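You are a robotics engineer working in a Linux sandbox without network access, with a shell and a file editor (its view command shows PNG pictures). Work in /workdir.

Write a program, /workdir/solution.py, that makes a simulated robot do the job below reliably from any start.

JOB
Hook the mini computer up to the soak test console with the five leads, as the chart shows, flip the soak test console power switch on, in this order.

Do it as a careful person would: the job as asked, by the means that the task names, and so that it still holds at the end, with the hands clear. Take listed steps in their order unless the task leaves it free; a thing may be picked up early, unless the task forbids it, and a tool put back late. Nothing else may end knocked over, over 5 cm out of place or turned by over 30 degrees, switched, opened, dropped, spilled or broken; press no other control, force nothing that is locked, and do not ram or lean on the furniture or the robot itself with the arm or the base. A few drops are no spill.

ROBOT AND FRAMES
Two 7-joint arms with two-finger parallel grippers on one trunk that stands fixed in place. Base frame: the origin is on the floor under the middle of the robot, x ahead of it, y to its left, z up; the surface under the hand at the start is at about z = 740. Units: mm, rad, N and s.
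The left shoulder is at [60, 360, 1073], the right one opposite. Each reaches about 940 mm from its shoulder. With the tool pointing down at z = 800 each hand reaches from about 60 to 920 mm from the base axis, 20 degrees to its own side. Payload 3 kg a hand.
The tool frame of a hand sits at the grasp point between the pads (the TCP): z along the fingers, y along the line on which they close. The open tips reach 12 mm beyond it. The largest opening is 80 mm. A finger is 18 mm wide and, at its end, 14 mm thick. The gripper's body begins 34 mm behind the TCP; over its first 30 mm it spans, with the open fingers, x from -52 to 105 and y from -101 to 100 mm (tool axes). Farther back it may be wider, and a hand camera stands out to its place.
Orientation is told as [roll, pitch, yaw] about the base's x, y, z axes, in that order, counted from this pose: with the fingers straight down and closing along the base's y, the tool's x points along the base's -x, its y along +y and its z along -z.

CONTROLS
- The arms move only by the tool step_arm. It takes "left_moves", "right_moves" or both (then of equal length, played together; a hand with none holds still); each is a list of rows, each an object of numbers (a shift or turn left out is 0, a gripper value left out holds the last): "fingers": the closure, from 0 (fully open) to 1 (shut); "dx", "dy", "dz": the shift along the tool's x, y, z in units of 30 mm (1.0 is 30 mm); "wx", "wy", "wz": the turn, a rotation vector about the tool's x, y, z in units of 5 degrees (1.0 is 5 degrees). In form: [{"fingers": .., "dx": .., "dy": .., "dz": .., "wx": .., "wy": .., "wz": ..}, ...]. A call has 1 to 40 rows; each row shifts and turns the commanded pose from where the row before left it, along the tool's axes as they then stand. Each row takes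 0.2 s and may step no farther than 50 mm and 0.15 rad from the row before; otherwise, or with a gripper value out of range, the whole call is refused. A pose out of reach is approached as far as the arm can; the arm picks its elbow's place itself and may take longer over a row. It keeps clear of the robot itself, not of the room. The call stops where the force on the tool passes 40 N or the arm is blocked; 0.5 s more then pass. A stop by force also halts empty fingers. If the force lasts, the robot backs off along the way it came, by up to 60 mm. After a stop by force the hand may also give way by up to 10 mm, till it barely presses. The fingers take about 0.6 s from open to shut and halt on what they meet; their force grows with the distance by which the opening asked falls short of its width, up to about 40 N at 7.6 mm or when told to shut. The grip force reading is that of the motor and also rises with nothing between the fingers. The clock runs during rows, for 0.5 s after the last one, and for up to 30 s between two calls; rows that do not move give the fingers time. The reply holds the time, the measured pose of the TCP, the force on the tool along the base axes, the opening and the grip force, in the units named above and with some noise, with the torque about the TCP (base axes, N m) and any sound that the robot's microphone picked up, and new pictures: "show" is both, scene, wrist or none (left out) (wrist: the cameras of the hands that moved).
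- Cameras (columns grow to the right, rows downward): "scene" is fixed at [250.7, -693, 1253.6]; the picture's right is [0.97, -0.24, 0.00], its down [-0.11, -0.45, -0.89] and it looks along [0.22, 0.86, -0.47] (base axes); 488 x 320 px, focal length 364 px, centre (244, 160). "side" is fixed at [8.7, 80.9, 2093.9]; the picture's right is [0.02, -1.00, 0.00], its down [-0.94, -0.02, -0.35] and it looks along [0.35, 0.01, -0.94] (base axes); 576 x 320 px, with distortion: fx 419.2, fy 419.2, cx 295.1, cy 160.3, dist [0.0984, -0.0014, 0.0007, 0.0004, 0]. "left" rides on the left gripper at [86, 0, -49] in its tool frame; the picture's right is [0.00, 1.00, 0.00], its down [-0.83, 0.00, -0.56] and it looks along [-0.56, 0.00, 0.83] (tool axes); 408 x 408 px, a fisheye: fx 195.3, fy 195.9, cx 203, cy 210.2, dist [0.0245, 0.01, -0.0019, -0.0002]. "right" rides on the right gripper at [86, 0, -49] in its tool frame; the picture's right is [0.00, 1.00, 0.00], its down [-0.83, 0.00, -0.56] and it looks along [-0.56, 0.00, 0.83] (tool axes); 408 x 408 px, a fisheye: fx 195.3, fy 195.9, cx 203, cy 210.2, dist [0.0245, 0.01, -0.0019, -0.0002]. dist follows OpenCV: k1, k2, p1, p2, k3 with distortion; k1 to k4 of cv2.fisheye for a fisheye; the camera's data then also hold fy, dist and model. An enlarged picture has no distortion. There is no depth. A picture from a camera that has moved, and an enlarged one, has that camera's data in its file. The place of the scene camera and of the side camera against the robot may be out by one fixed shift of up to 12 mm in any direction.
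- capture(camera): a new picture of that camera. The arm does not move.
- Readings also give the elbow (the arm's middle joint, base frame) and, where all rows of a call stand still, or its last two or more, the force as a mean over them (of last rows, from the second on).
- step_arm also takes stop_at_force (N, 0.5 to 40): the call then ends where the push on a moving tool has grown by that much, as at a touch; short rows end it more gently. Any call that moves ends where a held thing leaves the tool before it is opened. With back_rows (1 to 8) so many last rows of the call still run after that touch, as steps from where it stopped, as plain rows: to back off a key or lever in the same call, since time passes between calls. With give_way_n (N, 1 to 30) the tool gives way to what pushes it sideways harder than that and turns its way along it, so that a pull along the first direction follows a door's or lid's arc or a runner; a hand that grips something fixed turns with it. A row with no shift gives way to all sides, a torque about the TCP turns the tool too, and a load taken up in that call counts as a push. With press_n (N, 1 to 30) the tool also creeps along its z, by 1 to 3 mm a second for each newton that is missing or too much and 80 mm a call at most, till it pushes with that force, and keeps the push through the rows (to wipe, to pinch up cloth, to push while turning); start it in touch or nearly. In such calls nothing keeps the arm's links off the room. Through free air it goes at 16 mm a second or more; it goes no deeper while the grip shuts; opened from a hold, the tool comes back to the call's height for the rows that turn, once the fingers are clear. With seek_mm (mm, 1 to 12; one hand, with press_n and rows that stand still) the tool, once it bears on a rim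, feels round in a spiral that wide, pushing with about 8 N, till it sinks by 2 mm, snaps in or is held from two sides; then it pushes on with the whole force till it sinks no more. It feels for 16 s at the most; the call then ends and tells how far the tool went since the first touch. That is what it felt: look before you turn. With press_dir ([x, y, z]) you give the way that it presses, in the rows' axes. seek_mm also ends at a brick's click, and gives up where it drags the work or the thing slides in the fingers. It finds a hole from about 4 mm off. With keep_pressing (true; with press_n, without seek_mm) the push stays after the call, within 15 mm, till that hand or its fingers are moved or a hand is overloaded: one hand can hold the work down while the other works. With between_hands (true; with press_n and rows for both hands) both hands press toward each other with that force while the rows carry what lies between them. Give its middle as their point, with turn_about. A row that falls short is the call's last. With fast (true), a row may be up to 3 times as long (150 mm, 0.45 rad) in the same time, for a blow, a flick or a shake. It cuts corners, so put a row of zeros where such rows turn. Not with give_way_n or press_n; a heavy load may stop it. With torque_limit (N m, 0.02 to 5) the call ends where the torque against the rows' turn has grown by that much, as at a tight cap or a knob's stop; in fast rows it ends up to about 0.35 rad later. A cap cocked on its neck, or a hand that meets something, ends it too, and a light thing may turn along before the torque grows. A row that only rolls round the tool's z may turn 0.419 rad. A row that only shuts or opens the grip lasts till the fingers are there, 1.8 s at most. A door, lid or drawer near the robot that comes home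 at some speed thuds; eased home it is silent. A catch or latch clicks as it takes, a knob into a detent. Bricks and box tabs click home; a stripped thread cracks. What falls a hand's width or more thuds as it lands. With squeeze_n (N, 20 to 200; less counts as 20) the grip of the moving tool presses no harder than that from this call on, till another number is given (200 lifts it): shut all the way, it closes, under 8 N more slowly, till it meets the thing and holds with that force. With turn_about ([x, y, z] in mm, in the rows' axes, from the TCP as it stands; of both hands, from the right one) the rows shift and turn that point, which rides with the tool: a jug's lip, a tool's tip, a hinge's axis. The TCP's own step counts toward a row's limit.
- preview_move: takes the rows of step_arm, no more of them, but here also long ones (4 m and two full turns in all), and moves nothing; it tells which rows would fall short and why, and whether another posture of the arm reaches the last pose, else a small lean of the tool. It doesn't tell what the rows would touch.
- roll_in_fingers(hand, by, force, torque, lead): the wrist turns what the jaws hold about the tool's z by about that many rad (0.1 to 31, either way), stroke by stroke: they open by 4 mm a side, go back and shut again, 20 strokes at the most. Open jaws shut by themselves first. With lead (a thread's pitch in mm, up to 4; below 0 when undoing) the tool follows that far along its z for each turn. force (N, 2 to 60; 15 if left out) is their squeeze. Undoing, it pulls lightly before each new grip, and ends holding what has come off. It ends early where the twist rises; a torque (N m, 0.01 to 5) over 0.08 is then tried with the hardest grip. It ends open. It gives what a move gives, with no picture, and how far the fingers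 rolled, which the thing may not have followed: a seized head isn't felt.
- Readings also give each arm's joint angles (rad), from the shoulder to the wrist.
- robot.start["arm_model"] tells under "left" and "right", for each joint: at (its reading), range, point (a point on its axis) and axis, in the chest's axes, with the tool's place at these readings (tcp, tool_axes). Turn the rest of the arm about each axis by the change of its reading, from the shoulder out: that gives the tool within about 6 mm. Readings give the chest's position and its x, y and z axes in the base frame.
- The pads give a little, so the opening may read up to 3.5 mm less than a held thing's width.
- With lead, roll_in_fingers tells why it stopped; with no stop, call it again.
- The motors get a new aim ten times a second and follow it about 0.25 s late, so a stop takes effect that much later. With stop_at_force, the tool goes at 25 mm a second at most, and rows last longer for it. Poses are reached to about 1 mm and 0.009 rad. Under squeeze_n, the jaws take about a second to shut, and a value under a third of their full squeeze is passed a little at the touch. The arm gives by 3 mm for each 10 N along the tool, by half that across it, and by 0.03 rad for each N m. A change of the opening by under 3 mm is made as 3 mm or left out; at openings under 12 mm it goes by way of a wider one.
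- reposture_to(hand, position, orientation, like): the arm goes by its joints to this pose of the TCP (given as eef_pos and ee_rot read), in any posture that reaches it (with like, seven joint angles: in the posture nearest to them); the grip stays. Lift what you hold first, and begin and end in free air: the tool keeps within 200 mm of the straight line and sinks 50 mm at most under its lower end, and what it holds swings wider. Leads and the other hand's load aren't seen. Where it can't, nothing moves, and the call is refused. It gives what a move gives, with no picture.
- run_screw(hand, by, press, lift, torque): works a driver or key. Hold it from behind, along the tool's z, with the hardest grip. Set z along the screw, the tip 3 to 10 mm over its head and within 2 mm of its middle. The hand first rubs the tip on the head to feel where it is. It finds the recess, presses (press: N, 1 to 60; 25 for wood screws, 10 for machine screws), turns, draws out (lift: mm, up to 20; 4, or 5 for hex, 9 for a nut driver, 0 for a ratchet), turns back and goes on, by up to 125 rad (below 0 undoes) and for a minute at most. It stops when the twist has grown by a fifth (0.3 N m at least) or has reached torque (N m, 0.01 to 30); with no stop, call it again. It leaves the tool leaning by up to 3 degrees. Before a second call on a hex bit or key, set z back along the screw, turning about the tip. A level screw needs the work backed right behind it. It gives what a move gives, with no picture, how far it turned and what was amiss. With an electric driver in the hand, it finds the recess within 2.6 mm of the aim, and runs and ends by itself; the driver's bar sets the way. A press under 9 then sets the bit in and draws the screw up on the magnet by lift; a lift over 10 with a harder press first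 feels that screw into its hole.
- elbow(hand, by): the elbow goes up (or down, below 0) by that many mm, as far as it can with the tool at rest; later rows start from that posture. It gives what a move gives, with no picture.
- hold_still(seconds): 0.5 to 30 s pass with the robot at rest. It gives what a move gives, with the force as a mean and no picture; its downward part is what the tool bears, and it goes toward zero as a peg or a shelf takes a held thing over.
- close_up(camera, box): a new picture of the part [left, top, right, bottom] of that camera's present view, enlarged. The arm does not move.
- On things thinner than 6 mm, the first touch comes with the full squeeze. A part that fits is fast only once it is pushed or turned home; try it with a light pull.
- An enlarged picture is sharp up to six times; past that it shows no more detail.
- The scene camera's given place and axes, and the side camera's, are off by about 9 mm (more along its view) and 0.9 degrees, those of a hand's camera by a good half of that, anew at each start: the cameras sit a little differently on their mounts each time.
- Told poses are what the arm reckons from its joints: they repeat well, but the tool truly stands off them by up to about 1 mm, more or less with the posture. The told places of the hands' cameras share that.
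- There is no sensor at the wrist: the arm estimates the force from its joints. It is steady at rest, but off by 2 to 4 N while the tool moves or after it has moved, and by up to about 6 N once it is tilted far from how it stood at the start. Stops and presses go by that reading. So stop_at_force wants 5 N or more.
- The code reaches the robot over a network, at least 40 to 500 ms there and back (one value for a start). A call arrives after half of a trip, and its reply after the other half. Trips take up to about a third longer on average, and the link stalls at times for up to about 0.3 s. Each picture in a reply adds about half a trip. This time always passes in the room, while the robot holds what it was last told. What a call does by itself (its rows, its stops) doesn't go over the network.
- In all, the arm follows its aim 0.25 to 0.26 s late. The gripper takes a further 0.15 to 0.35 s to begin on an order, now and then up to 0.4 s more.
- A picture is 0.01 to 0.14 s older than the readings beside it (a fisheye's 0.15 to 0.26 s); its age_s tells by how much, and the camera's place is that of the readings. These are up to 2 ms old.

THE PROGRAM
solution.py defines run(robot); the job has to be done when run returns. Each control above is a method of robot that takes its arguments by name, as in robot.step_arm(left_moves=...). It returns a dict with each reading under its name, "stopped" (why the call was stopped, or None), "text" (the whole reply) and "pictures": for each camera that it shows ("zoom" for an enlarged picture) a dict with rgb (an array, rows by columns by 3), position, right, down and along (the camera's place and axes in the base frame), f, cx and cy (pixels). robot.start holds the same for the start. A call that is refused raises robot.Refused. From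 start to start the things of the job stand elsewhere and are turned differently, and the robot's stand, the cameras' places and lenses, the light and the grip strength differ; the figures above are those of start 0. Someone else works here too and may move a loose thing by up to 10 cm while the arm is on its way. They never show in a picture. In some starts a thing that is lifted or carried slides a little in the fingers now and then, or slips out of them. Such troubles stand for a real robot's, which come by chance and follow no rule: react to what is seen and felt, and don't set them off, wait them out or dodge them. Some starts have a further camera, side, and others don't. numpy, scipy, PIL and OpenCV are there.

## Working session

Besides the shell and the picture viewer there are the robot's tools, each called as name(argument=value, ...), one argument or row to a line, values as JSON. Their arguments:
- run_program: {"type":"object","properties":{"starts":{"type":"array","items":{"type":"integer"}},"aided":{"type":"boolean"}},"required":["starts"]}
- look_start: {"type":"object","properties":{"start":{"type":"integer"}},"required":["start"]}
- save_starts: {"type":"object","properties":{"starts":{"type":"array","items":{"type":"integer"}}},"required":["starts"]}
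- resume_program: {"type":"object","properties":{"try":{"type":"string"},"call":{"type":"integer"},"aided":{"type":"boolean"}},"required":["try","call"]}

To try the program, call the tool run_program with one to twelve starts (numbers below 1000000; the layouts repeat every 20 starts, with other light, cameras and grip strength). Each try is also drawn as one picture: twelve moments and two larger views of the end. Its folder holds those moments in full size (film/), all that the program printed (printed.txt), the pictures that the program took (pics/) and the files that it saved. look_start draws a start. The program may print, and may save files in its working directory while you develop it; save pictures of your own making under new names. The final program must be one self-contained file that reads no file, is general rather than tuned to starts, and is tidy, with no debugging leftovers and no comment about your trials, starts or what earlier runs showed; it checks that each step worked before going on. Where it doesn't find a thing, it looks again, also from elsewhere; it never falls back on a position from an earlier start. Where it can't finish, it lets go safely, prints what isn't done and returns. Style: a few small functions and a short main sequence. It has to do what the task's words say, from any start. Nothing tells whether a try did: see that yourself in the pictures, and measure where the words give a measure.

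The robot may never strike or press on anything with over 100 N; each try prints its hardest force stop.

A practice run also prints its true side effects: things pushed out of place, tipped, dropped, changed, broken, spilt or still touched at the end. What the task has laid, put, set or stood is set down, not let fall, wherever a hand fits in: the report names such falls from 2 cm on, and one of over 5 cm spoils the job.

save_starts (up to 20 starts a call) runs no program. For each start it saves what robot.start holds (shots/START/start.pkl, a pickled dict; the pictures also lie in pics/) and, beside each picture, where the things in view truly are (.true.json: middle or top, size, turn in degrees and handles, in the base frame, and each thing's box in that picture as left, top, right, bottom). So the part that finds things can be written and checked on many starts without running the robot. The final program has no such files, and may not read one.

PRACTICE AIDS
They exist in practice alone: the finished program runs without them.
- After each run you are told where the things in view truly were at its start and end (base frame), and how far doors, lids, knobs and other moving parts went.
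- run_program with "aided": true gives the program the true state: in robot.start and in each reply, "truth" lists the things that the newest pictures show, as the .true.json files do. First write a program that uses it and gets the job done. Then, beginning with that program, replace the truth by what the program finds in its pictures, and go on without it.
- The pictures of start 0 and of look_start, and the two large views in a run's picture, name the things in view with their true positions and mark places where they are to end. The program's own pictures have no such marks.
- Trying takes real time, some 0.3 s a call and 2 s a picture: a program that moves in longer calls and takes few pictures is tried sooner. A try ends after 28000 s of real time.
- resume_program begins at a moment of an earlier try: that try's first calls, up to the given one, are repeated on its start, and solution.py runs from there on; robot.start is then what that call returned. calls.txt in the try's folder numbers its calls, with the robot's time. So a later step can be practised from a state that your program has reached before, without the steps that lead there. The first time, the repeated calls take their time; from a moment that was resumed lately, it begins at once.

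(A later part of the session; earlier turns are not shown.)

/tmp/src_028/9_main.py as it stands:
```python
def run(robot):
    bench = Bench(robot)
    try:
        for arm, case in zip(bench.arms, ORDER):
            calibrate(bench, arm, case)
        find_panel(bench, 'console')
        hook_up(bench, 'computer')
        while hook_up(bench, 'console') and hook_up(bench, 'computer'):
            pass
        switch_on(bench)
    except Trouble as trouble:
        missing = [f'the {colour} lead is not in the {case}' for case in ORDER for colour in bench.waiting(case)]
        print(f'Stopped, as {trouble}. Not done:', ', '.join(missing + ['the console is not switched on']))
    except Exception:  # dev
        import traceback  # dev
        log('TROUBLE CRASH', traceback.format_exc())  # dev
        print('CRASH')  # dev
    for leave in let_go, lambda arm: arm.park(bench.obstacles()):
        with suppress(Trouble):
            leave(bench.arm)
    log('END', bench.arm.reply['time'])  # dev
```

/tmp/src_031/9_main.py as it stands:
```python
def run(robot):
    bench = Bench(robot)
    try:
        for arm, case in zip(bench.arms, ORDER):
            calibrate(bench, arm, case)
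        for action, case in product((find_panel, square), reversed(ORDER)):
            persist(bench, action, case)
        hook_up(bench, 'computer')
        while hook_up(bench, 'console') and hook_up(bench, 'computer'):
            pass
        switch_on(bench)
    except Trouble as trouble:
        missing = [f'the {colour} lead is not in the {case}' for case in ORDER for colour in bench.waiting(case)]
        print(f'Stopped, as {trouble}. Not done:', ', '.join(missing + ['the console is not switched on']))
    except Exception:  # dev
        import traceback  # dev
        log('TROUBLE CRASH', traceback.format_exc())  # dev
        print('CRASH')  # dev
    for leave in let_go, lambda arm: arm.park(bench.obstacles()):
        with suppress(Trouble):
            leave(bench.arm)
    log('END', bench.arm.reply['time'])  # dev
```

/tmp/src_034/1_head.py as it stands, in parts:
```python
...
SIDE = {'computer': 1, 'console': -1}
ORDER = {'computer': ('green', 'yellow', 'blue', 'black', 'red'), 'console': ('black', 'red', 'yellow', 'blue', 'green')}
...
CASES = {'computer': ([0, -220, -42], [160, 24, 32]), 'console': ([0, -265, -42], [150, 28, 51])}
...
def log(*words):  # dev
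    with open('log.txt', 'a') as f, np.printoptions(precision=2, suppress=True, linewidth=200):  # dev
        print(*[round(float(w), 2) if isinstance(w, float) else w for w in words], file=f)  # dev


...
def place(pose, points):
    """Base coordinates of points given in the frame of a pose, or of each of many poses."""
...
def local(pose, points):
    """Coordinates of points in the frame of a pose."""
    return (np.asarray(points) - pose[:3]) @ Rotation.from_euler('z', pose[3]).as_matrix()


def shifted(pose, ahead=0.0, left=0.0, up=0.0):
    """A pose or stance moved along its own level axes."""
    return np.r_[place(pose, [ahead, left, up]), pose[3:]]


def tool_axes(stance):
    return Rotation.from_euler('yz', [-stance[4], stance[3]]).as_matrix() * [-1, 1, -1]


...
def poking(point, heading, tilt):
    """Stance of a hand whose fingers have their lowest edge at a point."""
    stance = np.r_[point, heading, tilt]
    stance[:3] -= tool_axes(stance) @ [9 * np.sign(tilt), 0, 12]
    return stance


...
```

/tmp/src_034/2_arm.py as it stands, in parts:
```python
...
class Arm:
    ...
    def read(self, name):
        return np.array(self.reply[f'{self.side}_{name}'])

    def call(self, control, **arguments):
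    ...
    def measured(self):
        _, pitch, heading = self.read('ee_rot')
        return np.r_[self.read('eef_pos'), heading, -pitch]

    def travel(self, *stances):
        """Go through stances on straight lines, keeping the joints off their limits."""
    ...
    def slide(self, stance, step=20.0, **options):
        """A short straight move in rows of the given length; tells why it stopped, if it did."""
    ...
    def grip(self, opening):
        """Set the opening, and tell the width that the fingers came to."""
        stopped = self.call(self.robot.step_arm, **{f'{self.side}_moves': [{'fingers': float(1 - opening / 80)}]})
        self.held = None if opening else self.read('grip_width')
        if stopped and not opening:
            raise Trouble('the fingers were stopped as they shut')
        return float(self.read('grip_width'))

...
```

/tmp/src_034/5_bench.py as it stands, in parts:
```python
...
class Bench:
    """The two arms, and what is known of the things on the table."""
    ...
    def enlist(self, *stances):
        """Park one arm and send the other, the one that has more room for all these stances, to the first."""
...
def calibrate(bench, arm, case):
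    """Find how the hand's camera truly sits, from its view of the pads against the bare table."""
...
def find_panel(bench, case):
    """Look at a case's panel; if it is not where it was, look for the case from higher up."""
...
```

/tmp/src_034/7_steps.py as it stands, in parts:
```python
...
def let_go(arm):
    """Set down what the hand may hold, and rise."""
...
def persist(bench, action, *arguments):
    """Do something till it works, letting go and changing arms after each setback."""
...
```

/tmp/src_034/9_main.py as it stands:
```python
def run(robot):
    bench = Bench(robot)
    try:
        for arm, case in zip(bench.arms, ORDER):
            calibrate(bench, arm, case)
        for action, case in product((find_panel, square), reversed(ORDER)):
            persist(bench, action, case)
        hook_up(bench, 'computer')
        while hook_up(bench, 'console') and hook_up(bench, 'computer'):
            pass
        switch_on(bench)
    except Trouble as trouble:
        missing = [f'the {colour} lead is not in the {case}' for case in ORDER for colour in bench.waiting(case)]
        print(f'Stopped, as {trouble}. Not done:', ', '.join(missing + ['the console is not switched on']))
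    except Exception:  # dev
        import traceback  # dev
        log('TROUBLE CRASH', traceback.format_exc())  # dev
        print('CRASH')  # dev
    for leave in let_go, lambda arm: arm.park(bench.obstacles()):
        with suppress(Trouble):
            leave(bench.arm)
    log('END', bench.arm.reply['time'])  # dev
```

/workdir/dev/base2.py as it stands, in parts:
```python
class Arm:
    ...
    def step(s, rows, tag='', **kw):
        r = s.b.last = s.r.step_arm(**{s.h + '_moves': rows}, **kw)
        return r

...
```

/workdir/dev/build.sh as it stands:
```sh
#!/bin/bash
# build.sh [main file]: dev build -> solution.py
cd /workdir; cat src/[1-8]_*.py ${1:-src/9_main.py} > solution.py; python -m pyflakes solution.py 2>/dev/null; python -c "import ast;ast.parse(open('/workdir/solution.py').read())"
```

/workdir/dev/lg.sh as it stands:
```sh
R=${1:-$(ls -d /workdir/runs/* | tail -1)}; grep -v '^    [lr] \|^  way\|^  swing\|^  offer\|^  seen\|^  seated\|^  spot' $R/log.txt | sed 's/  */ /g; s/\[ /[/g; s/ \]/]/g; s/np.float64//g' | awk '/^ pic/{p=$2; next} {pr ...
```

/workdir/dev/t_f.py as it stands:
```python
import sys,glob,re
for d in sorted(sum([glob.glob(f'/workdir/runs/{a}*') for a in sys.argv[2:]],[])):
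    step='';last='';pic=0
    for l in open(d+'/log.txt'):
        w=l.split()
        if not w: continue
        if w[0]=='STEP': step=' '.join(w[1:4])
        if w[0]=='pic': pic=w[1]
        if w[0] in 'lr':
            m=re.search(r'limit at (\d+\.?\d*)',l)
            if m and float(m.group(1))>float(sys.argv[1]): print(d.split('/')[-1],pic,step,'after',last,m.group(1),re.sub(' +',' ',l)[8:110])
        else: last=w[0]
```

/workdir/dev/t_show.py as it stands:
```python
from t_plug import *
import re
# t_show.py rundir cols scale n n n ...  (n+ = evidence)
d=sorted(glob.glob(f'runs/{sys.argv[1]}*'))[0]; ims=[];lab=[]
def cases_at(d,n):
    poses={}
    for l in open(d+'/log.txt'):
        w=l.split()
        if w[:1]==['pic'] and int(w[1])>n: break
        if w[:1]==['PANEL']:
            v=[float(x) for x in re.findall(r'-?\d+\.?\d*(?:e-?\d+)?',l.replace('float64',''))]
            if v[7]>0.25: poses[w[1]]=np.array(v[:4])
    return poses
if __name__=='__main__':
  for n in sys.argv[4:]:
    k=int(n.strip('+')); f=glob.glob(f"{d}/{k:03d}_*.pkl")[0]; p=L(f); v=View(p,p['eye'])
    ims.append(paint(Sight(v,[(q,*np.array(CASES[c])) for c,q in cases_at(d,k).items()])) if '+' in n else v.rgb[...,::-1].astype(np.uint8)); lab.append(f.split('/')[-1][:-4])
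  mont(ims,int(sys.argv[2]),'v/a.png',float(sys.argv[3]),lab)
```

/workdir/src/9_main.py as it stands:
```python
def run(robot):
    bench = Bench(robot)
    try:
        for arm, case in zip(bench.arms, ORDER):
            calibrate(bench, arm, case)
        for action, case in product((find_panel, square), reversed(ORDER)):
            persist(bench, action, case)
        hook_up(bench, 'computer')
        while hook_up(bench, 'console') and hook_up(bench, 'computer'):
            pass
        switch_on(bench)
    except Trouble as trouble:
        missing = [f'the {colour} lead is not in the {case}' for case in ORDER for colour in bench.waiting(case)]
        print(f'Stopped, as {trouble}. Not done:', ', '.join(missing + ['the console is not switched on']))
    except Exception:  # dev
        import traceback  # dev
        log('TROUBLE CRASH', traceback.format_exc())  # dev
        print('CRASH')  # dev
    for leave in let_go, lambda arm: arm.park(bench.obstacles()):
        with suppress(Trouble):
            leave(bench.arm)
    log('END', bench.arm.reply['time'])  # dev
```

View /workdir/v/a.png

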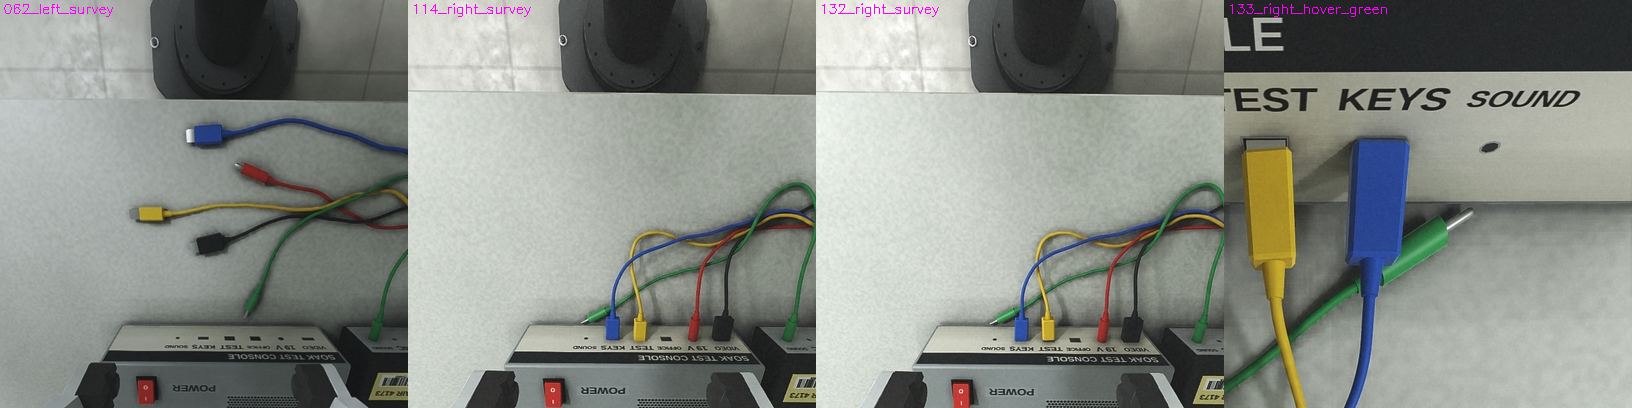

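```bash
cd /workdir; f(){ awk "/pic $2 /,/pic $3 /" runs/034_start$1/log.txt | sed 's/  */ /g; s/ q \[[^]]*\]//; s/the force on the tool//; s/(the readings.*//; s/; the commanded.*//' | grep -v "offer\|swing\| way" | cut -c1-130; }; bash dev/lg.sh runs/034_start115 110 | awk -F: '$1>=52 && $1<=72' | grep -v "empty\|fit z\|PANEL"; f 115 63 64 | head -10;  python dev/t_show.py 034_start115 4 1 53 56 59 60 62 63 66 69
```

```text
53:STEP rake black console 0 634.2
53: rake [-49.75 -89.47 -23.65] [-0.01 0.25] 50.0 False 11.0
54: hover black [-0.74 0.92 0.] 0.12 0.77 truly [0.19 -0.56 -0.5 0.02]
56:STEP move black console 0 665.4
57: hover black [-0.53 0.16 0.] 0.11 0.73 truly [-0.09 0.87 -0.5 0.01]
57: held black Grip(back=17, height=4.0, tilt=0, skew=0) 0.0 -1.0
57: to [-115. -148. -36.5] -1.45 Grip(back=17, height=(4.0), tilt=0, skew=0)
59:STEP rake green console 0 704.0
59: rake [-36.94 -7.54 -26.37] [-0.01 0.42] 94.74 True 3.59
60: hover green [0.97 -0.4 0.] 0.03 0.76 truly [-1.64 -1.59 0.5 -0.19]
62:STEP rake green console 1 740.5
62: rake [-63.09 -45.78 -28.16] [-0.01 0.1] 63.5 True 16.04
63: hover green [0.15 0.71 0.] 0.03 0.8 truly [-1.49 1.16 -0.5 0.01]
63:TROUBLE the hand came down on something
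65:STEP rake green console 2 775.5
65: rake [-41.06 -55.19 -27.15] [-0.01 0.25] 51.5 True 2.31
66: hover green [-2.69 0.48 0.] 0.01 0.8 truly [-1.34 0.57 0.5 0.02]
66:TROUBLE the hand came down on something
68:STEP rake green console 3 809.9
68: rake [-56.04 -50.55 -27.15] [-0.01 0.25] 59.5 True 17.28
69: hover green [0.15 0.34 0.] 0.02 0.8 truly [-1.57 0.95 0.5 0.01]
69:TROUBLE the hand came down on something
71: covered black [0.]
71:STEP plug_in black console 0 840.7
72: hover black [-1.33 -0.83 0.] 0.07 0.73 truly [0.08 -1.28 -0.5 0.03]
72: held black Grip(back=20.5, height=1.5, tilt=0.21, skew=0) 0.0 -1.0
 pic 63 hover_green
 hover green [0.15 0.71 0. ] 0.03 0.8 truly [-1.49 1.16 -0.5 0.01]
 l step 749.3 [548.2 33.4 865. ] [-0. 0.3 -0. ] F [ 0.8 2.6 -2.8] w 3.3 
 l repo 751.1 [527.1 34.6 864.8] [-0. -0.1 -0. ] F [1.8 2.7 0. ] w 3.3 
 l repo 752.4 [527.1 34.9 818.3] [-0. -0.1 -0. ] F [1.3 1.3 0.1] w 3.3 
 l repo 753.7 [527.2 34.6 770.7] [-0. -0.1 -0. ] F [ 1.4 1.8 -1.7] w 3.3 
 l step 756.1 [535.5 34.3 768.5] [-0. -0.1 -0. ] F [1.2 1. 0.1] w 3.3 
 l step 758.5 [536.6 34.7 759. ] [-0. -0.1 -0. ] F [1.1 3.3 0.6] w 3.3 stopped in row 7 (left hand):  changed by as much as was as
TROUBLE the hand came down on something
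 l step 760.2 [536.2 34.3 829.9] [-0. -0.1 -0. ] F [ 1. 0. -1.2] w 3.3 
```

View /workdir/v/a.png

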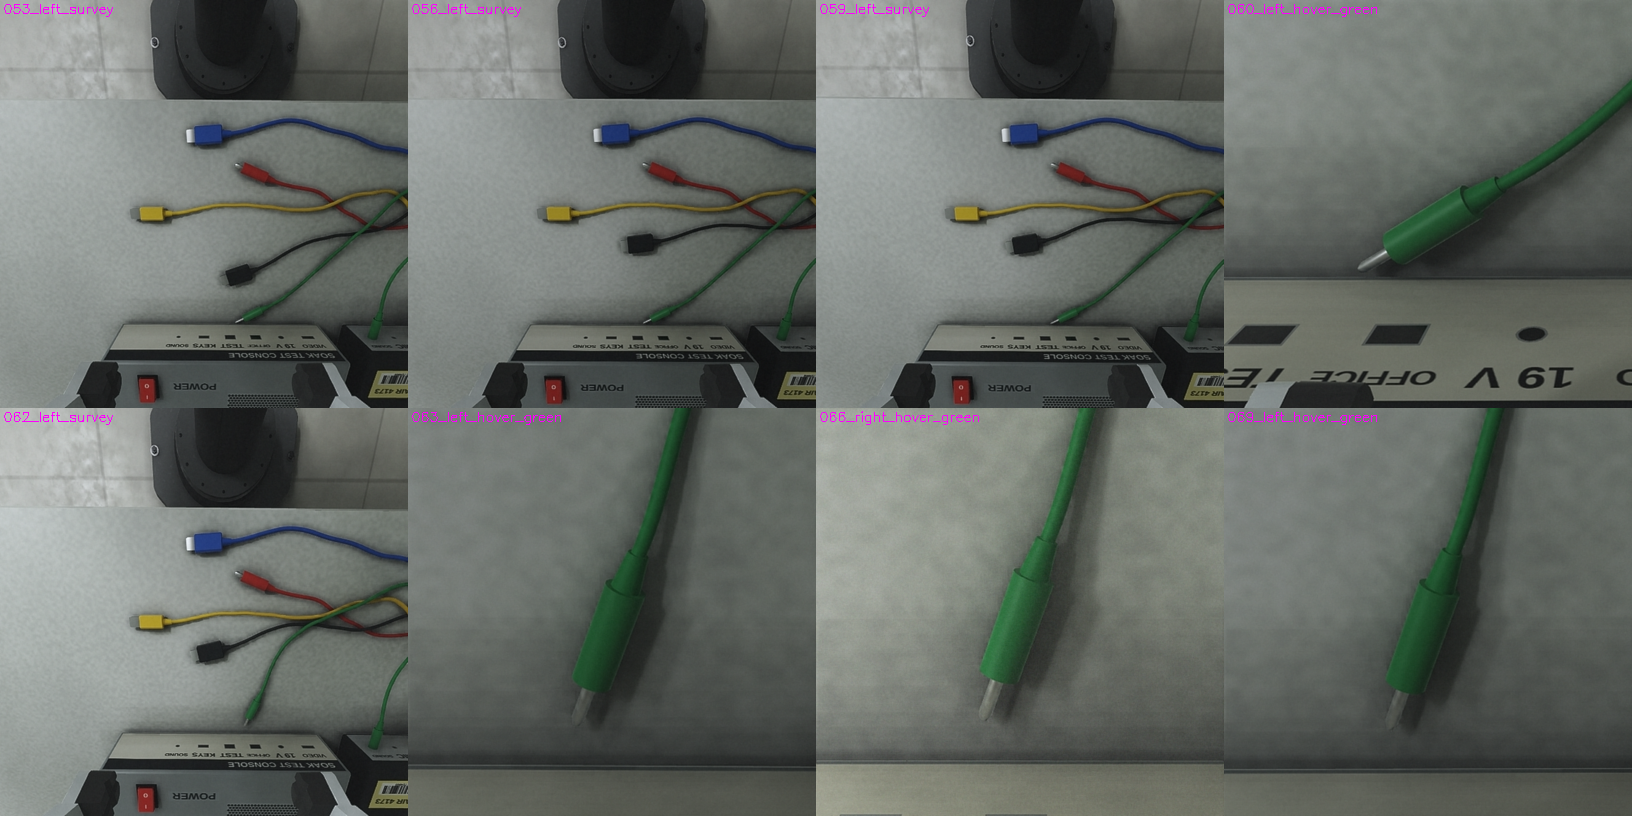

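```bash
cd /workdir
cat > dev/main_sq2.py <<'E'
def rub(bench, case, left, rng):
    pose = bench.cases[case]
    arm = None
    for round_ in range(3):
        for height, yaw in product((-4, 3, 10, 17, 24), (0, 0.06)):
            stance = poking(place(pose, [-24, left, height - 7.8]), pose[3] + yaw, 0.45)
            if arm is None:
                arm = bench.enlist(shifted(stance, up=70), stance, shifted(stance, 40))
                arm.grip(24)
            arm.travel(stance)
            first = arm.slide(shifted(stance, 20), step=1.3, stop_at_force=18) or ''
            depth = local(stance, arm.stance[:3])[0]
            second = ''
            if 'limit at' not in first:
                axes = tool_axes(stance)
                offsets = np.c_[rng.uniform(-1, 3, 36), rng.uniform(-1, 1, 36), rng.uniform(-0.7, 0.7, 36)]
                offsets = np.vstack([np.zeros(3), offsets, np.zeros(3)])
                rows = [dict(zip(('dx', 'dy', 'dz'), (d @ axes / 30).tolist()), wz=0.1 * (-1) ** i) for i, d in enumerate(np.diff(offsets, axis=0))]
                second = arm.call(arm.robot.step_arm, **{f'{arm.side}_moves': rows}) or ''
            log('RUB', case, left, height, yaw, round(depth, 1), arm.read('contact_force')[0], [t.split('limit at ')[1][:4] if 'limit at' in t else '-' for t in (first, second)], arm.read('grip_width'))
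            arm.stance = arm.measured()
            arm.slide(shifted(arm.stance, -10))
    let_go(arm)


def run(robot):
    bench = Bench(robot)
    rng = np.random.default_rng(1)
    try:
        for arm, case in zip(bench.arms, ORDER):
            calibrate(bench, arm, case)
        for action, case in product((find_panel, square, square), reversed(ORDER)):
            persist(bench, action, case)
        for case, left in ('console', -228), ('console', -7), ('computer', -185):
            rub(bench, case, left, rng)
            find_panel(bench, case)
    except Exception:
        import traceback
        log('TROUBLE CRASH', traceback.format_exc())
        print('CRASH')
E
bash dev/build.sh dev/main_sq2.py
```

```text
(no output)
```

run_program(
  starts=[107,119],
  aided=true,
)

```text
start 107: the program ran to its end; ended at 1284 s after 483 calls; force stops 14, the hardest at 121 N; side effects: none; picture: runs/035_start107/film.png
truly, at the start (base frame, mm): red power lead middle [381.0, 174.0, 743.0]; red power plug middle [395.0, 410.0, 746.0], turned -8.0 degrees; red power plug middle [368.0, -62.0, 746.0], turned 178.0 degrees; black video lead middle [430.0, 169.0, 743.0]; black video plug middle [440.0, 405.0, 745.0], turned -3.0 degrees; black video plug middle [416.0, -66.0, 745.0], turned 177.0 degrees; blue usb lead middle [270.0, 135.0, 742.0]; blue usb plug middle [282.0, 372.0, 745.0], turned -3.0 degrees; blue usb plug middle [258.0, -103.0, 745.0], turned 177.0 degrees; yellow network lead middle [449.0, 75.0, 743.0]; yellow network plug middle [457.0, 307.0, 746.0], turned -14.0 degrees; yellow network plug middle [483.0, -158.0, 747.0], turned -172.0 degrees; green sound lead middle [393.0, 267.0, 743.0]; green sound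 plug middle [425.0, 501.0, 745.0], turned -4.0 degrees; green sound plug middle [387.0, 35.0, 746.0], turned -166.0 degrees; soak test console power switch middle [504.0, -59.0, 839.0], turned to -0.0 degrees (shut 0.0, open 26.0)
truly, at the end (base frame, mm): red power lead middle [381.0, 174.0, 743.0]; red power plug middle [395.0, 410.0, 746.0], turned -8.0 degrees; red power plug middle [368.0, -62.0, 746.0], turned 178.0 degrees; black video lead middle [430.0, 169.0, 743.0]; black video plug middle [440.0, 405.0, 745.0], turned -3.0 degrees; black video plug middle [416.0, -66.0, 745.0], turned 177.0 degrees; blue usb lead middle [270.0, 135.0, 742.0]; blue usb plug middle [282.0, 372.0, 745.0], turned -3.0 degrees; blue usb plug middle [258.0, -103.0, 745.0], turned 177.0 degrees; yellow network lead middle [449.0, 74.0, 743.0]; yellow network plug middle [457.0, 307.0, 746.0], turned -14.0 degrees; yellow network plug middle [483.0, -159.0, 746.0], turned -173.0 degrees; green sound lead middle [393.0, 267.0, 743.0]; green sound plug middle [425.0, 501.0, 745.0], turned -4.0 degrees; green sound plug middle [387.0, 35.0, 746.0], turned -166.0 degrees; soak test console power switch middle [533.0, -62.0, 839.0], turned to -0.0 degrees (shut 0.0, open 26.0)
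truly, parts that move: soak test console power switch turns from 0 (shut) to 26 (open) degrees: -0 at the start, -0 to -0 on the way, -0 at the end

start 119: the program ran to its end; ended at 1465 s after 488 calls; force stops 7, the hardest at 40 N; side effects: none; picture: runs/035_start119/film.png
truly, at the start (base frame, mm): red power lead middle [481.0, -64.0, 743.0]; red power plug middle [454.0, 170.0, 746.0], turned 3.0 degrees; red power plug middle [506.0, -298.0, 746.0], turned -175.0 degrees; black video lead middle [536.0, 124.0, 742.0]; black video plug middle [553.0, 361.0, 745.0], turned -4.0 degrees; black video plug middle [519.0, -114.0, 745.0], turned 175.0 degrees; blue usb lead middle [367.0, 73.0, 742.0]; blue usb plug middle [358.0, 311.0, 745.0], turned 2.0 degrees; blue usb plug middle [377.0, -164.0, 745.0], turned -178.0 degrees; yellow network lead middle [500.0, 35.0, 743.0]; yellow network plug middle [492.0, 274.0, 746.0], turned 0.0 degrees; yellow network plug middle [521.0, -201.0, 747.0], turned -168.0 degrees; green sound lead middle [410.0, -10.0, 742.0]; green sound plug middle [409.0, 229.0, 745.0], turned 0.0 degrees; green sound plug middle [411.0, -249.0, 745.0], turned -180.0 degrees; soak test console power switch middle [613.0, -153.0, 839.0], turned to -0.0 degrees (shut 0.0, open 26.0)
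truly, at the end (base frame, mm): red power lead middle [481.0, -64.0, 743.0]; red power plug middle [454.0, 170.0, 746.0], turned 3.0 degrees; red power plug middle [506.0, -298.0, 746.0], turned -175.0 degrees; black video lead middle [536.0, 124.0, 742.0]; black video plug middle [553.0, 361.0, 745.0], turned -4.0 degrees; black video plug middle [519.0, -114.0, 745.0], turned 175.0 degrees; blue usb lead middle [367.0, 73.0, 742.0]; blue usb plug middle [358.0, 311.0, 745.0], turned 2.0 degrees; blue usb plug middle [377.0, -164.0, 745.0], turned -178.0 degrees; yellow network lead middle [500.0, 35.0, 743.0]; yellow network plug middle [492.0, 274.0, 746.0], turned 0.0 degrees; yellow network plug middle [521.0, -201.0, 747.0], turned -168.0 degrees; green sound lead middle [410.0, -10.0, 742.0]; green sound plug middle [409.0, 229.0, 745.0], turned 0.0 degrees; green sound plug middle [411.0, -249.0, 745.0], turned -180.0 degrees; soak test console power switch middle [633.0, -157.0, 839.0], turned to -0.0 degrees (shut 0.0, open 26.0)
truly, parts that move: soak test console power switch turns from 0 (shut) to 26 (open) degrees: -0 at the start, -0 to -0 on the way, -0 at the end
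```

```bash
cd /workdir; for s in 107 119; do echo $s; python dev/t_f.py 40 035_start$s | cut -c1-100; grep RUB runs/035_start$s/log.txt | grep -v "\['-', '-'\]" | cut -c1-90; grep -c RUB runs/035_start$s/log.txt;  grep "PANEL\|SQUARE" runs/035_start$s/log.txt | sed 's/  */ /g' | awk '/SQUARE/{printf "%s ", $3$4; next} {print}' | cut -c1-130; done
```

```text
107
035_start107 4  after way 121 41.7 [468.3 -83.1 798.3] [ 0. -0.44 -0.02] F [-2.3 -1.4 1.3] w 24.2 q 
RUB console -228 3 0 8.8 -2.1 ['-', '40 N'] 23.8
RUB console -228 3 0.06 7.6 -3.9 ['40 N', '-'] 23.8
RUB console -228 10 0 9.1 -2.7 ['-', '40 N'] 23.7
RUB console -228 17 0 8.9 -2.2 ['-', '40 N'] 23.8
RUB console -228 -4 0 8.8 -2.7 ['40 N', '-'] 23.8
RUB console -7 -4 0.06 8.4 -3.6 ['40 N', '-'] 23.7
RUB console -7 17 0.06 8.3 -3.0 ['40 N', '-'] 23.7
RUB console -7 3 0.06 8.5 -3.5 ['-', '40 N'] 23.7
RUB computer -185 -4 0.06 6.6 -1.8 ['-', '40 N'] 23.7
RUB computer -185 24 0.06 6.1 -4.2 ['40 N', '-'] 23.7
RUB computer -185 -4 0.06 6.1 -3.7 ['40 N', '-'] 23.7
RUB computer -185 17 0.06 6.4 -1.5 ['40 N', '-'] 23.7
RUB computer -185 24 0.06 6.6 -2.0 ['40 N', '-'] 23.7
90
PANEL console [475.19 148.14 782. -0.04] moved [5.19 5.14 0. ] 0.69024825 left
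PANEL computer [477.79 418.34 782. -0.03] moved [-2.01 4.85 0. ] 0.7104167 left
[24.510. [19.360. [29.09-0. PANEL console [487.37 144.9 782. -0. ] moved [12.29 -2.81 0. ] 0.71620005 left
[19.590. [33.750. [30.310. PANEL computer [499.74 417.17 782. -0.01] moved [21.97 -0.58 0. ] 0.7051457 left
[20.110. [17.57-0. [21.310. PANEL console [496.07 144.1 782. 0. ] moved [ 8.71 -0.76 0. ] 0.7011871 left
[8.550. [9.930. [8.76 PANEL computer [500.09 417.28 782. -0.01] moved [0.36 0.11 0. ] 0.6897817 left
PANEL console [496.24 144.1 782. 0. ] moved [ 0.16 -0. 0. ] 0.7020765 left
PANEL console [499.13 145.18 782. -0.01] moved [2.89 1.07 0. ] 0.68401355 left
PANEL computer [499.66 417.16 782. -0.01] moved [-0.43 -0.12 0. ] 0.69769573 left
119
RUB console -228 3 0.06 10.3 -2.3 ['40 N', '-'] 23.7
RUB console -7 3 0.06 9.4 0.1 ['40 N', '-'] 24.5
RUB console -7 17 0 10.7 -1.0 ['40 N', '-'] 24.5
RUB computer -185 10 0.06 10.0 0.1 ['40 N', '-'] 24.4
RUB computer -185 3 0.06 9.7 -0.7 ['-', '40 N'] 24.4
RUB computer -185 17 0.06 9.9 1.1 ['-', '40 N'] 24.4
RUB computer -185 3 0.06 9.8 -0.9 ['40 N', '-'] 24.4
90
PANEL console [588.37 55.45 782. -0.06] moved [17.37 17.45 0. ] 0.55530685 left
PANEL computer [593.75 345.63 782. -0.08] moved [-1.47 -2.55 0. ] 0.5155893 left
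[33.24-0. [19.17-0. [33.88-0. PANEL console [595.76 49.26 782. -0. ] moved [ 7.77 -5.71 0. ] 0.58065575 left
[12.790. [27.11-0. [13.47-0. PANEL computer [595.29 338.25 782. -0. ] moved [ 2.12 -7.23 0. ] 0.5173612 left
[13.960. [12.68-0. [13.760. PANEL console [595.94 49.06 782. -0. ] moved [ 0.17 -0.2 0. ] 0.5588982 left
[12.950. [13.350. [13.04-0. PANEL computer [595.67 338.32 782. -0. ] moved [0.38 0.07 0. ] 0.5236552 left
PANEL console [595.82 48.95 782. -0. ] moved [-0.11 -0.11 0. ] 0.56223726 left
PANEL console [595.79 48.95 782. -0. ] moved [-0.03 0. 0. ] 0.5647637 left
PANEL computer [595.2 338.02 782. 0. ] moved [-0.46 -0.3 0. ] 0.5010361 left
```

```bash
cd /workdir
cat > dev/main_sq3.py <<'E'
def square(bench, case):
    pose, (low, high) = bench.cases[case], CASES[case]
    outer, inner = (poking(place(pose, [-22, left, 6]), pose[3], 0.65) for left in (high[1] - 35, low[1] + 35)[::SIDE[case]])
    arm = bench.enlist(shifted(outer, up=70), outer, shifted(outer, 50), inner, shifted(inner, 50))
    arm.grip(24)
    for stance in outer, inner, outer:
        arm.travel(stance)
        arm.slide(shifted(stance, 50), step=1.3, stop_at_force=30)
        log('  SQUARE', case, local(stance, arm.stance[:3]), arm.read('contact_force'))  # dev
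        arm.slide(stance)
    let_go(arm)
    find_panel(bench, case)


def run(robot):
    bench = Bench(robot)
    try:
        for arm, case in zip(bench.arms, ORDER):
            calibrate(bench, arm, case)
        for action, case in product((find_panel, square, square), reversed(ORDER)):
            persist(bench, action, case)
    except Exception:
        import traceback
        log('TROUBLE CRASH', traceback.format_exc())
        print('CRASH')
E
bash dev/build.sh dev/main_sq3.py; cat > dev/sq.sh <<'E'
for d in runs/$1*; do echo $d; python dev/t_f.py 39 $(basename $d) | cut -c1-70; grep "PANEL\|SQUARE\|TROUBLE" $d/log.txt | sed 's/  */ /g; s/\[ /[/g' | awk '/SQUARE/{printf "%s ", $3; next} {print $2,$3,$6}' | tr '\n' ';' ; echo; done
E
```

```text
(no output)
```

run_program(
  starts=[107,118,24,30],
  aided=true,
)

```text
start 107: the program ran to its end; ended at 200 s after 115 calls; force stops 1, the hardest at 40 N; side effects: none; picture: runs/036_start107/film.png
truly, at the start (base frame, mm): red power lead middle [381.0, 174.0, 743.0]; red power plug middle [395.0, 410.0, 746.0], turned -8.0 degrees; red power plug middle [368.0, -62.0, 746.0], turned 178.0 degrees; black video lead middle [430.0, 169.0, 743.0]; black video plug middle [440.0, 405.0, 745.0], turned -3.0 degrees; black video plug middle [416.0, -66.0, 745.0], turned 177.0 degrees; blue usb lead middle [270.0, 135.0, 742.0]; blue usb plug middle [282.0, 372.0, 745.0], turned -3.0 degrees; blue usb plug middle [258.0, -103.0, 745.0], turned 177.0 degrees; yellow network lead middle [449.0, 75.0, 743.0]; yellow network plug middle [457.0, 307.0, 746.0], turned -14.0 degrees; yellow network plug middle [483.0, -158.0, 747.0], turned -172.0 degrees; green sound lead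 middle [393.0, 267.0, 743.0]; green sound plug middle [425.0, 501.0, 745.0], turned -4.0 degrees; green sound plug middle [387.0, 35.0, 746.0], turned -166.0 degrees; soak test console power switch middle [504.0, -59.0, 839.0], turned to -0.0 degrees (shut 0.0, open 26.0)
truly, at the end (base frame, mm): red power lead middle [381.0, 174.0, 743.0]; red power plug middle [395.0, 410.0, 746.0], turned -8.0 degrees; red power plug middle [368.0, -62.0, 746.0], turned 178.0 degrees; black video lead middle [430.0, 169.0, 743.0]; black video plug middle [440.0, 405.0, 745.0], turned -3.0 degrees; black video plug middle [416.0, -66.0, 745.0], turned 177.0 degrees; blue usb lead middle [270.0, 135.0, 742.0]; blue usb plug middle [282.0, 372.0, 745.0], turned -3.0 degrees; blue usb plug middle [258.0, -103.0, 745.0], turned 177.0 degrees; yellow network lead middle [449.0, 75.0, 743.0]; yellow network plug middle [457.0, 307.0, 746.0], turned -14.0 degrees; yellow network plug middle [483.0, -159.0, 746.0], turned -173.0 degrees; green sound lead middle [393.0, 267.0, 743.0]; green sound plug middle [425.0, 501.0, 745.0], turned -4.0 degrees; green sound plug middle [387.0, 35.0, 746.0], turned -166.0 degrees; soak test console power switch middle [533.0, -61.0, 839.0], turned to -0.0 degrees (shut 0.0, open 26.0)
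truly, parts that move: soak test console power switch turns from 0 (shut) to 26 (open) degrees: -0 at the start, -0 to -0 on the way, -0 at the end

start 118: the program ran to its end; ended at 187 s after 116 calls; force stops 1, the hardest at 59 N; side effects: none; picture: runs/036_start118/film.png
truly, at the start (base frame, mm): red power lead middle [407.0, 61.0, 743.0]; red power plug middle [351.0, 287.0, 753.0], turned 26.0 degrees; red power plug middle [423.0, -176.0, 746.0], turned -177.0 degrees; black video lead middle [489.0, 155.0, 742.0]; black video plug middle [496.0, 393.0, 745.0], turned -2.0 degrees; black video plug middle [481.0, -84.0, 745.0], turned 177.0 degrees; blue usb lead middle [332.0, 83.0, 742.0]; blue usb plug middle [345.0, 320.0, 745.0], turned -3.0 degrees; blue usb plug middle [320.0, -154.0, 745.0], turned 177.0 degrees; yellow network lead middle [461.0, 63.0, 742.0]; yellow network plug middle [465.0, 301.0, 746.0], turned -2.0 degrees; yellow network plug middle [460.0, -176.0, 746.0], turned 179.0 degrees; green sound lead middle [391.0, 215.0, 742.0]; green sound plug middle [432.0, 450.0, 745.0], turned -10.0 degrees; green sound plug middle [350.0, -21.0, 745.0], turned 170.0 degrees; soak test console power switch middle [573.0, -120.0, 839.0], turned to -0.0 degrees (shut 0.0, open 26.0)
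truly, at the end (base frame, mm): red power lead middle [407.0, 61.0, 743.0]; red power plug middle [351.0, 287.0, 753.0], turned 26.0 degrees; red power plug middle [423.0, -176.0, 746.0], turned -177.0 degrees; black video lead middle [489.0, 155.0, 742.0]; black video plug middle [496.0, 393.0, 745.0], turned -2.0 degrees; black video plug middle [481.0, -84.0, 745.0], turned 177.0 degrees; blue usb lead middle [332.0, 83.0, 742.0]; blue usb plug middle [345.0, 320.0, 745.0], turned -3.0 degrees; blue usb plug middle [320.0, -154.0, 745.0], turned 177.0 degrees; yellow network lead middle [461.0, 63.0, 742.0]; yellow network plug middle [465.0, 301.0, 746.0], turned -2.0 degrees; yellow network plug middle [460.0, -176.0, 746.0], turned 179.0 degrees; green sound lead middle [391.0, 215.0, 742.0]; green sound plug middle [432.0, 450.0, 745.0], turned -10.0 degrees; green sound plug middle [350.0, -21.0, 745.0], turned 170.0 degrees; soak test console power switch middle [583.0, -115.0, 839.0], turned to -0.0 degrees (shut 0.0, open 26.0)
truly, parts that move: soak test console power switch turns from 0 (shut) to 26 (open) degrees: -0 at the start, -0 to -0 on the way, -0 at the end

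start 24: the program ran to its end; ended at 199 s after 112 calls; force stops 2, the hardest at 118 N; side effects: none; picture: runs/036_start24/film.png
truly, at the start (base frame, mm): red power lead middle [570.0, 122.0, 742.0]; red power plug middle [566.0, 357.0, 746.0], turned 2.0 degrees; red power plug middle [579.0, -114.0, 746.0], turned -173.0 degrees; black video lead middle [606.0, 219.0, 742.0]; black video plug middle [596.0, 453.0, 745.0], turned -1.0 degrees; black video plug middle [615.0, -16.0, 745.0], turned -179.0 degrees; blue usb lead middle [432.0, 105.0, 742.0]; blue usb plug middle [413.0, 342.0, 745.0], turned 4.0 degrees; blue usb plug middle [450.0, -131.0, 745.0], turned -176.0 degrees; yellow network lead middle [548.0, 184.0, 742.0]; yellow network plug middle [551.0, 423.0, 746.0], turned 0.0 degrees; yellow network plug middle [549.0, -55.0, 746.0], turned 180.0 degrees; green sound lead middle [462.0, 223.0, 742.0]; green sound plug middle [464.0, 462.0, 745.0], turned 0.0 degrees; green sound plug middle [461.0, -15.0, 745.0], turned 180.0 degrees; soak test console power switch middle [662.0, -68.0, 839.0], turned to -0.0 degrees (shut 0.0, open 26.0)
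truly, at the end (base frame, mm): red power lead middle [570.0, 122.0, 742.0]; red power plug middle [566.0, 357.0, 746.0], turned 2.0 degrees; red power plug middle [579.0, -114.0, 746.0], turned -173.0 degrees; black video lead middle [606.0, 219.0, 742.0]; black video plug middle [596.0, 453.0, 745.0], turned -1.0 degrees; black video plug middle [615.0, -16.0, 745.0], turned -179.0 degrees; blue usb lead middle [432.0, 105.0, 742.0]; blue usb plug middle [413.0, 342.0, 745.0], turned 4.0 degrees; blue usb plug middle [450.0, -131.0, 745.0], turned -176.0 degrees; yellow network lead middle [548.0, 184.0, 742.0]; yellow network plug middle [551.0, 423.0, 746.0], turned 0.0 degrees; yellow network plug middle [549.0, -55.0, 746.0], turned 180.0 degrees; green sound lead middle [462.0, 223.0, 742.0]; green sound plug middle [464.0, 462.0, 745.0], turned 0.0 degrees; green sound plug middle [461.0, -15.0, 745.0], turned 180.0 degrees; soak test console power switch middle [683.0, -71.0, 839.0], turned to -0.0 degrees (shut 0.0, open 26.0)
truly, parts that move: soak test console power switch turns from 0 (shut) to 26 (open) degrees: -0 at the start, -0 to -0 on the way, -0 at the end

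start 30: the program ran to its end; ended at 217 s after 125 calls; force stops 5, the hardest at 81 N; side effects: none; picture: runs/036_start30/film.png
truly, at the start (base frame, mm): red power lead middle [358.0, 123.0, 745.0]; red power plug middle [349.0, 358.0, 746.0], turned 1.0 degrees; red power plug middle [393.0, -110.0, 747.0], turned -163.0 degrees; black video lead middle [437.0, 174.0, 742.0]; black video plug middle [438.0, 413.0, 745.0], turned 0.0 degrees; black video plug middle [436.0, -64.0, 745.0], turned 180.0 degrees; blue usb lead middle [288.0, 33.0, 742.0]; blue usb plug middle [272.0, 270.0, 745.0], turned 4.0 degrees; blue usb plug middle [303.0, -204.0, 745.0], turned -176.0 degrees; yellow network lead middle [377.0, 25.0, 743.0]; yellow network plug middle [390.0, 259.0, 746.0], turned 1.0 degrees; yellow network plug middle [366.0, -212.0, 746.0], turned 179.0 degrees; green sound lead middle [350.0, 181.0, 743.0]; green sound plug middle [398.0, 411.0, 745.0], turned -8.0 degrees; green sound plug middle [315.0, -49.0, 745.0], turned -179.0 degrees; soak test console power switch middle [505.0, -116.0, 839.0], turned to -0.0 degrees (shut 0.0, open 26.0)
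truly, at the end (base frame, mm): red power lead middle [358.0, 123.0, 745.0]; red power plug middle [349.0, 358.0, 746.0], turned 1.0 degrees; red power plug middle [393.0, -110.0, 747.0], turned -163.0 degrees; black video lead middle [437.0, 174.0, 742.0]; black video plug middle [438.0, 413.0, 745.0], turned 0.0 degrees; black video plug middle [436.0, -64.0, 745.0], turned 180.0 degrees; blue usb lead middle [288.0, 33.0, 742.0]; blue usb plug middle [272.0, 270.0, 745.0], turned 4.0 degrees; blue usb plug middle [303.0, -204.0, 745.0], turned -176.0 degrees; yellow network lead middle [377.0, 25.0, 743.0]; yellow network plug middle [390.0, 259.0, 746.0], turned 1.0 degrees; yellow network plug middle [366.0, -212.0, 746.0], turned 179.0 degrees; green sound lead middle [350.0, 181.0, 743.0]; green sound plug middle [398.0, 411.0, 745.0], turned -8.0 degrees; green sound plug middle [315.0, -49.0, 745.0], turned -179.0 degrees; soak test console power switch middle [533.0, -123.0, 839.0], turned to -0.0 degrees (shut 0.0, open 26.0)
truly, parts that move: soak test console power switch turns from 0 (shut) to 26 (open) degrees: -0 at the start, -0 to -0 on the way, -0 at the end
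```

```bash
cd /workdir; bash dev/sq.sh 036
```

```text
runs/036_start107
036_start107 6  after way 40 136.9 [483.8 -84. 803.2] [ 0. -0.65 -0.01
console [475.31 -0.03];computer [477.79 -0.03];[34.32 [30.74 [38.35 console [499.1 -0.01];[24.17 [33.07 [28.1 computer [499.8 -0.01];[9.08 [6.97 [9.32 console [499.05 -0.01];[6.67 [7.58 [6.25 computer [499.85 -0.01];
runs/036_start118
036_start118 4  after SQUARE 59 54.5 [533.3 78.4 801. ] [ 0. -0.65 0.0
console [526.76 0.06];computer [549.97 -0.01];[13.25 [28.17 [15.08 console [549.75 -0.01];[5.99 [7.41 [6.39 computer [550.73 -0.;[8.65 [6.99 [8.66 console [550.25 -0.;[5.62 [6.2 [5.52 computer [550.77 -0.01];
runs/036_start24
036_start24 4  after way 118 45.4 [625.8 -90.8 803.7] [ 0. -0.65 -0.04
036_start24 4  after SQUARE 42 68.3 [633.9 -92.8 804.2] [ 0. -0.64 -0.
console [637.19 -0.05];computer [641.5 -0.05];[22.57 [18.85 [30.76 console [649.3 -0.01];[13.73 [23.08 [15.19 computer [649.52 -0.01];[9.85 [7.68 [9.85 console [649.64 -0.01];[7.46 [8.93 [7.36 computer [649.75 -0.01];
runs/036_start30
036_start30 4  after way 81 45.6 [ 471.5 -142.4 804.7] [ 0. -0.65 -0.0
036_start30 4  after SQUARE 40 55.5 [482.5 83.1 804.1] [ 0.01 -0.65 -0
036_start30 4  after SQUARE 43 67.7 [ 477.5 -144.4 804.5] [ 0. -0.64 -
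036_start30 5  after SQUARE 65 99.5 [477.7 203.8 803.3] [ 0. -0.65 -0.
036_start30 6  after SQUARE 49 141.0 [ 482.9 -146.5 804.2] [ 0. -0.65 
console [483.85 -0.08];computer [491.22 -0.09];[27.5 [21.24 [33.63 console [495.29 -0.02];[14.08 [25.48 [15.07 computer [495.68 -0.03];[16.25 [11.18 [16.03 console [498.7 -0.01];[12.29 [18.93 [12.77 computer [498.38 -0.;
```

```bash
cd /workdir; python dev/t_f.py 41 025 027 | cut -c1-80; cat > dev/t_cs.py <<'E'
import sys,glob,re
import numpy as np
def nums(s): return [float(x) for x in re.findall(r'-?\d+\.?\d*(?:e-?\d+)?',s.replace('float64','').replace('float32',''))]
for d in sorted(glob.glob(f'/workdir/runs/{sys.argv[1]}*')):
    out={'computer':[],'console':[]};cur={};step=None;flag=''
    for l in open(d+'/log.txt'):
        w=l.split()
        if not w: continue
        if w[0]=='STEP': step=w[1:4]; flag=''
        if w[0]=='SEEK': flag+='~'
        if w[0]=='TROUBLE': flag+='!'
        if w[0]=='PANEL':
            n=nums(l); c=w[1]
            if n[7]<0.35: continue
            if c not in cur: out[c].append(f'{n[0]:.0f}/{n[3]*100:.0f}')
            elif step and step[0]=='plug_in' and (flag or abs(n[0]-cur[c][0])>2 or abs(n[3]-cur[c][3])>0.015): out[c].append(f'{step[1][:3]}{flag}{n[0]:.0f}/{n[3]*100:.0f}'); step=None
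            cur[c]=n
    print(d[-2:],'PC',' '.join(out['computer']),'| CON',' '.join(out['console']))
E
python dev/t_cs.py 028; python dev/t_cs.py 027
```

```text
025_start4 33 move black computer after hover 68 302.3 [595. 449.7 779.1] [-0.01
20 PC 497/-1 yel~497/0 | CON 495/-4 yel~495/-4
21 PC 518/13 gre518/15 yel~519/14 bla~519/14 | CON 527/2 bla547/-4 red~547/-4
23 PC 570/8 gre!569/8 gre~573/13 bla~599/0 | CON 577/-2 bla~597/-9
25 PC 578/-2 gre~583/7 blu~!566/2 blu~598/-2 red~599/-1 | CON 598/-5 bla~598/-7
29 PC 567/7 gre~570/12 yel~573/10 bla~597/-1 | CON 579/-8 bla~595/-13 gre~596/-11
30 PC 491/-9 gre~!494/-3 gre!494/-3 | CON 484/-8
31 PC 568/12 gre~569/14 yel~569/14 bla573/12 red~!562/15 red~598/0 | CON 573/-1 bla~588/-6 gre~592/-3
32 PC 478/9 gre!478/9 gre479/11 yel~479/11 bla~499/1 | CON 493/1 bla~496/-2 red~496/-2 yel~496/-2
35 PC 571/2 gre572/5 yel~581/8 bla~599/-0 | CON 598/-0
37 PC 482/-6 gre~491/3 yel!489/2 | CON 478/5
39 PC 596/-7 gre599/0 bla598/0 | CON 591/-6
47 PC 474/-1 gre481/7 yel~489/4 bla494/2 red497/1 | CON 473/-1 bla~495/-10 red~495/-10 gre~496/-6
12 PC 477/6 gre~477/8 | CON 493/-2
13 PC 475/6 gre~474/11 yel~486/5 blu488/4 bla496/-0 gre499/-1 | CON 486/-1 blu~487/-1
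18 PC 547/-1 blu~548/1 bla547/-1 red547/-1 | CON 525/6 bla~531/4 blu~532/3 gre535/2
t2 PC 489/-0 gre489/3 bla497/-0 | CON 478/3 gre480/2
t6 PC 591/2 gre~591/2 yel~!596/2 yel~596/1 | CON 568/-3 yel~569/-3 gre573/-5
t7 PC 473/-1 gre~483/7 yel~!486/5 yel!486/5 yel~490/4 blu492/2 red495/1 | CON 472/-1 bla474/-2
```

```bash
cd /workdir; python dev/t_cs.py 034 | cut -c1-150; bash dev/lg.sh runs/034_start101 120 | awk -F: '$1>=4 && $1<=26' | grep -v "empty\|fit z\|covered\|PANEL computer\| to \|held\|SQUARE" | head -32;  python dev/t_show.py 034_start101 4 1 14 16 18 19 20 22 25 26
```

```text
01 PC 514/15 gre~!520/-7 gre!518/-14 gre!521/-16 gre!521/-16 gre!521/-16 gre!521/-16 gre~!530/8 yel527/10 red!532/7 red546/-2 | CON 524/4
02 PC 488/0 | CON 476/4 red489/4 bla~499/-1
04 PC 640/-3 bla647/0 red!647/0 | CON 634/-4 bla644/1
05 PC 576/-0 | CON 596/-4
07 PC 477/-3 gre499/-5 yel~499/-1 | CON 475/-3 bla494/-1
10 PC 490/-9 | CON 484/-7 bla497/-2
12 PC 478/7 | CON 494/-1
13 PC 474/7 | CON 486/-1 bla~499/-0
15 PC 570/2 gre599/-1 | CON 598/-1 red599/-1 blu~!602/-1 blu~!598/-1 blu~!601/-1 blu~!599/-0 blu~!601/-1 blu~!599/-1 blu~!601/-1 blu~!599/-1 blu~!601/
17 PC 486/-6 yel493/1 gre501/-0 | CON 481/6 red494/1 bla501/0
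18 PC 550/-0 | CON 527/6
19 PC 593/-8 gre595/-0 | CON 588/-6 bla596/-0
5:PANEL console [527.93 71.24 782. 0.08] moved [4.27 -4.14 0.] 0.6038052 left
8:STEP move yellow computer 0 124.1
9: hover yellow [1.41 -2.65 0.] 0.0 1.0 truly [1.76 0.4 -0.5 -0.02]
11:STEP move black computer 0 156.9
12: hover black [0.91 -5.58 0.] -0.09 0.81 truly [2.56 1.16 -0.5 0.04]
14:STEP stage green computer 0 190.8
15: hover green [2.23 -3.33 0.] -0.03 0.83 truly [0.36 0.9 -0.5 0.01]
17:STEP plug_in green computer 0 219.1
18: hover green [2.83 -2.94 0.] -0.01 0.76 truly [0.47 -0.2 -0.5 -0.03]
19: socket [6.94 2. 0.] 0.73769546 in hand [0.51 -0.68 1. 0.01]
19: pushed 22 [-8.29 2.92 -0.51] [2. -0.4 -0.3] []
19: pushed 34 [-3.78 3.01 0.09] [-2.5 0.3 2.1] []
19: SEEK [3.43 3.85 1.69] .443] the left tool went since the first touch: [2.0, 3.2, 1.5] chest position: [-0.0, 0.1, 10
19: pushed 34 [-1.15 5.89 1.69] [-2.8 -1. 3.7] []
20: socket [-0.9 4.58 0.] 0.09218301 in hand [1.59 0.65 0. -0.05]
20:TROUBLE the socket for the green plug is not seen
24:STEP push_on green computer 0 335.9
24: pushed 22 [31.29 -0.93 -1.11] [-14.3 -3.8 3.2] []
24: pushed 34 [42.37 -0.24 -1.11] [-24.9 -7.4 6.4] []
24: SEEK [-4.1 -0.63 -0.51] .0, 0.0001], [-0.0001, -0.0001, 1.0]] stops so far: 3, the hardest at 44 N stopped in row 3 
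24: pushed 34 [44.27 -0.2 -0.61] [-3.8 1.4 0.5] []
24:TROUBLE the green plug did not go home in the computer
```

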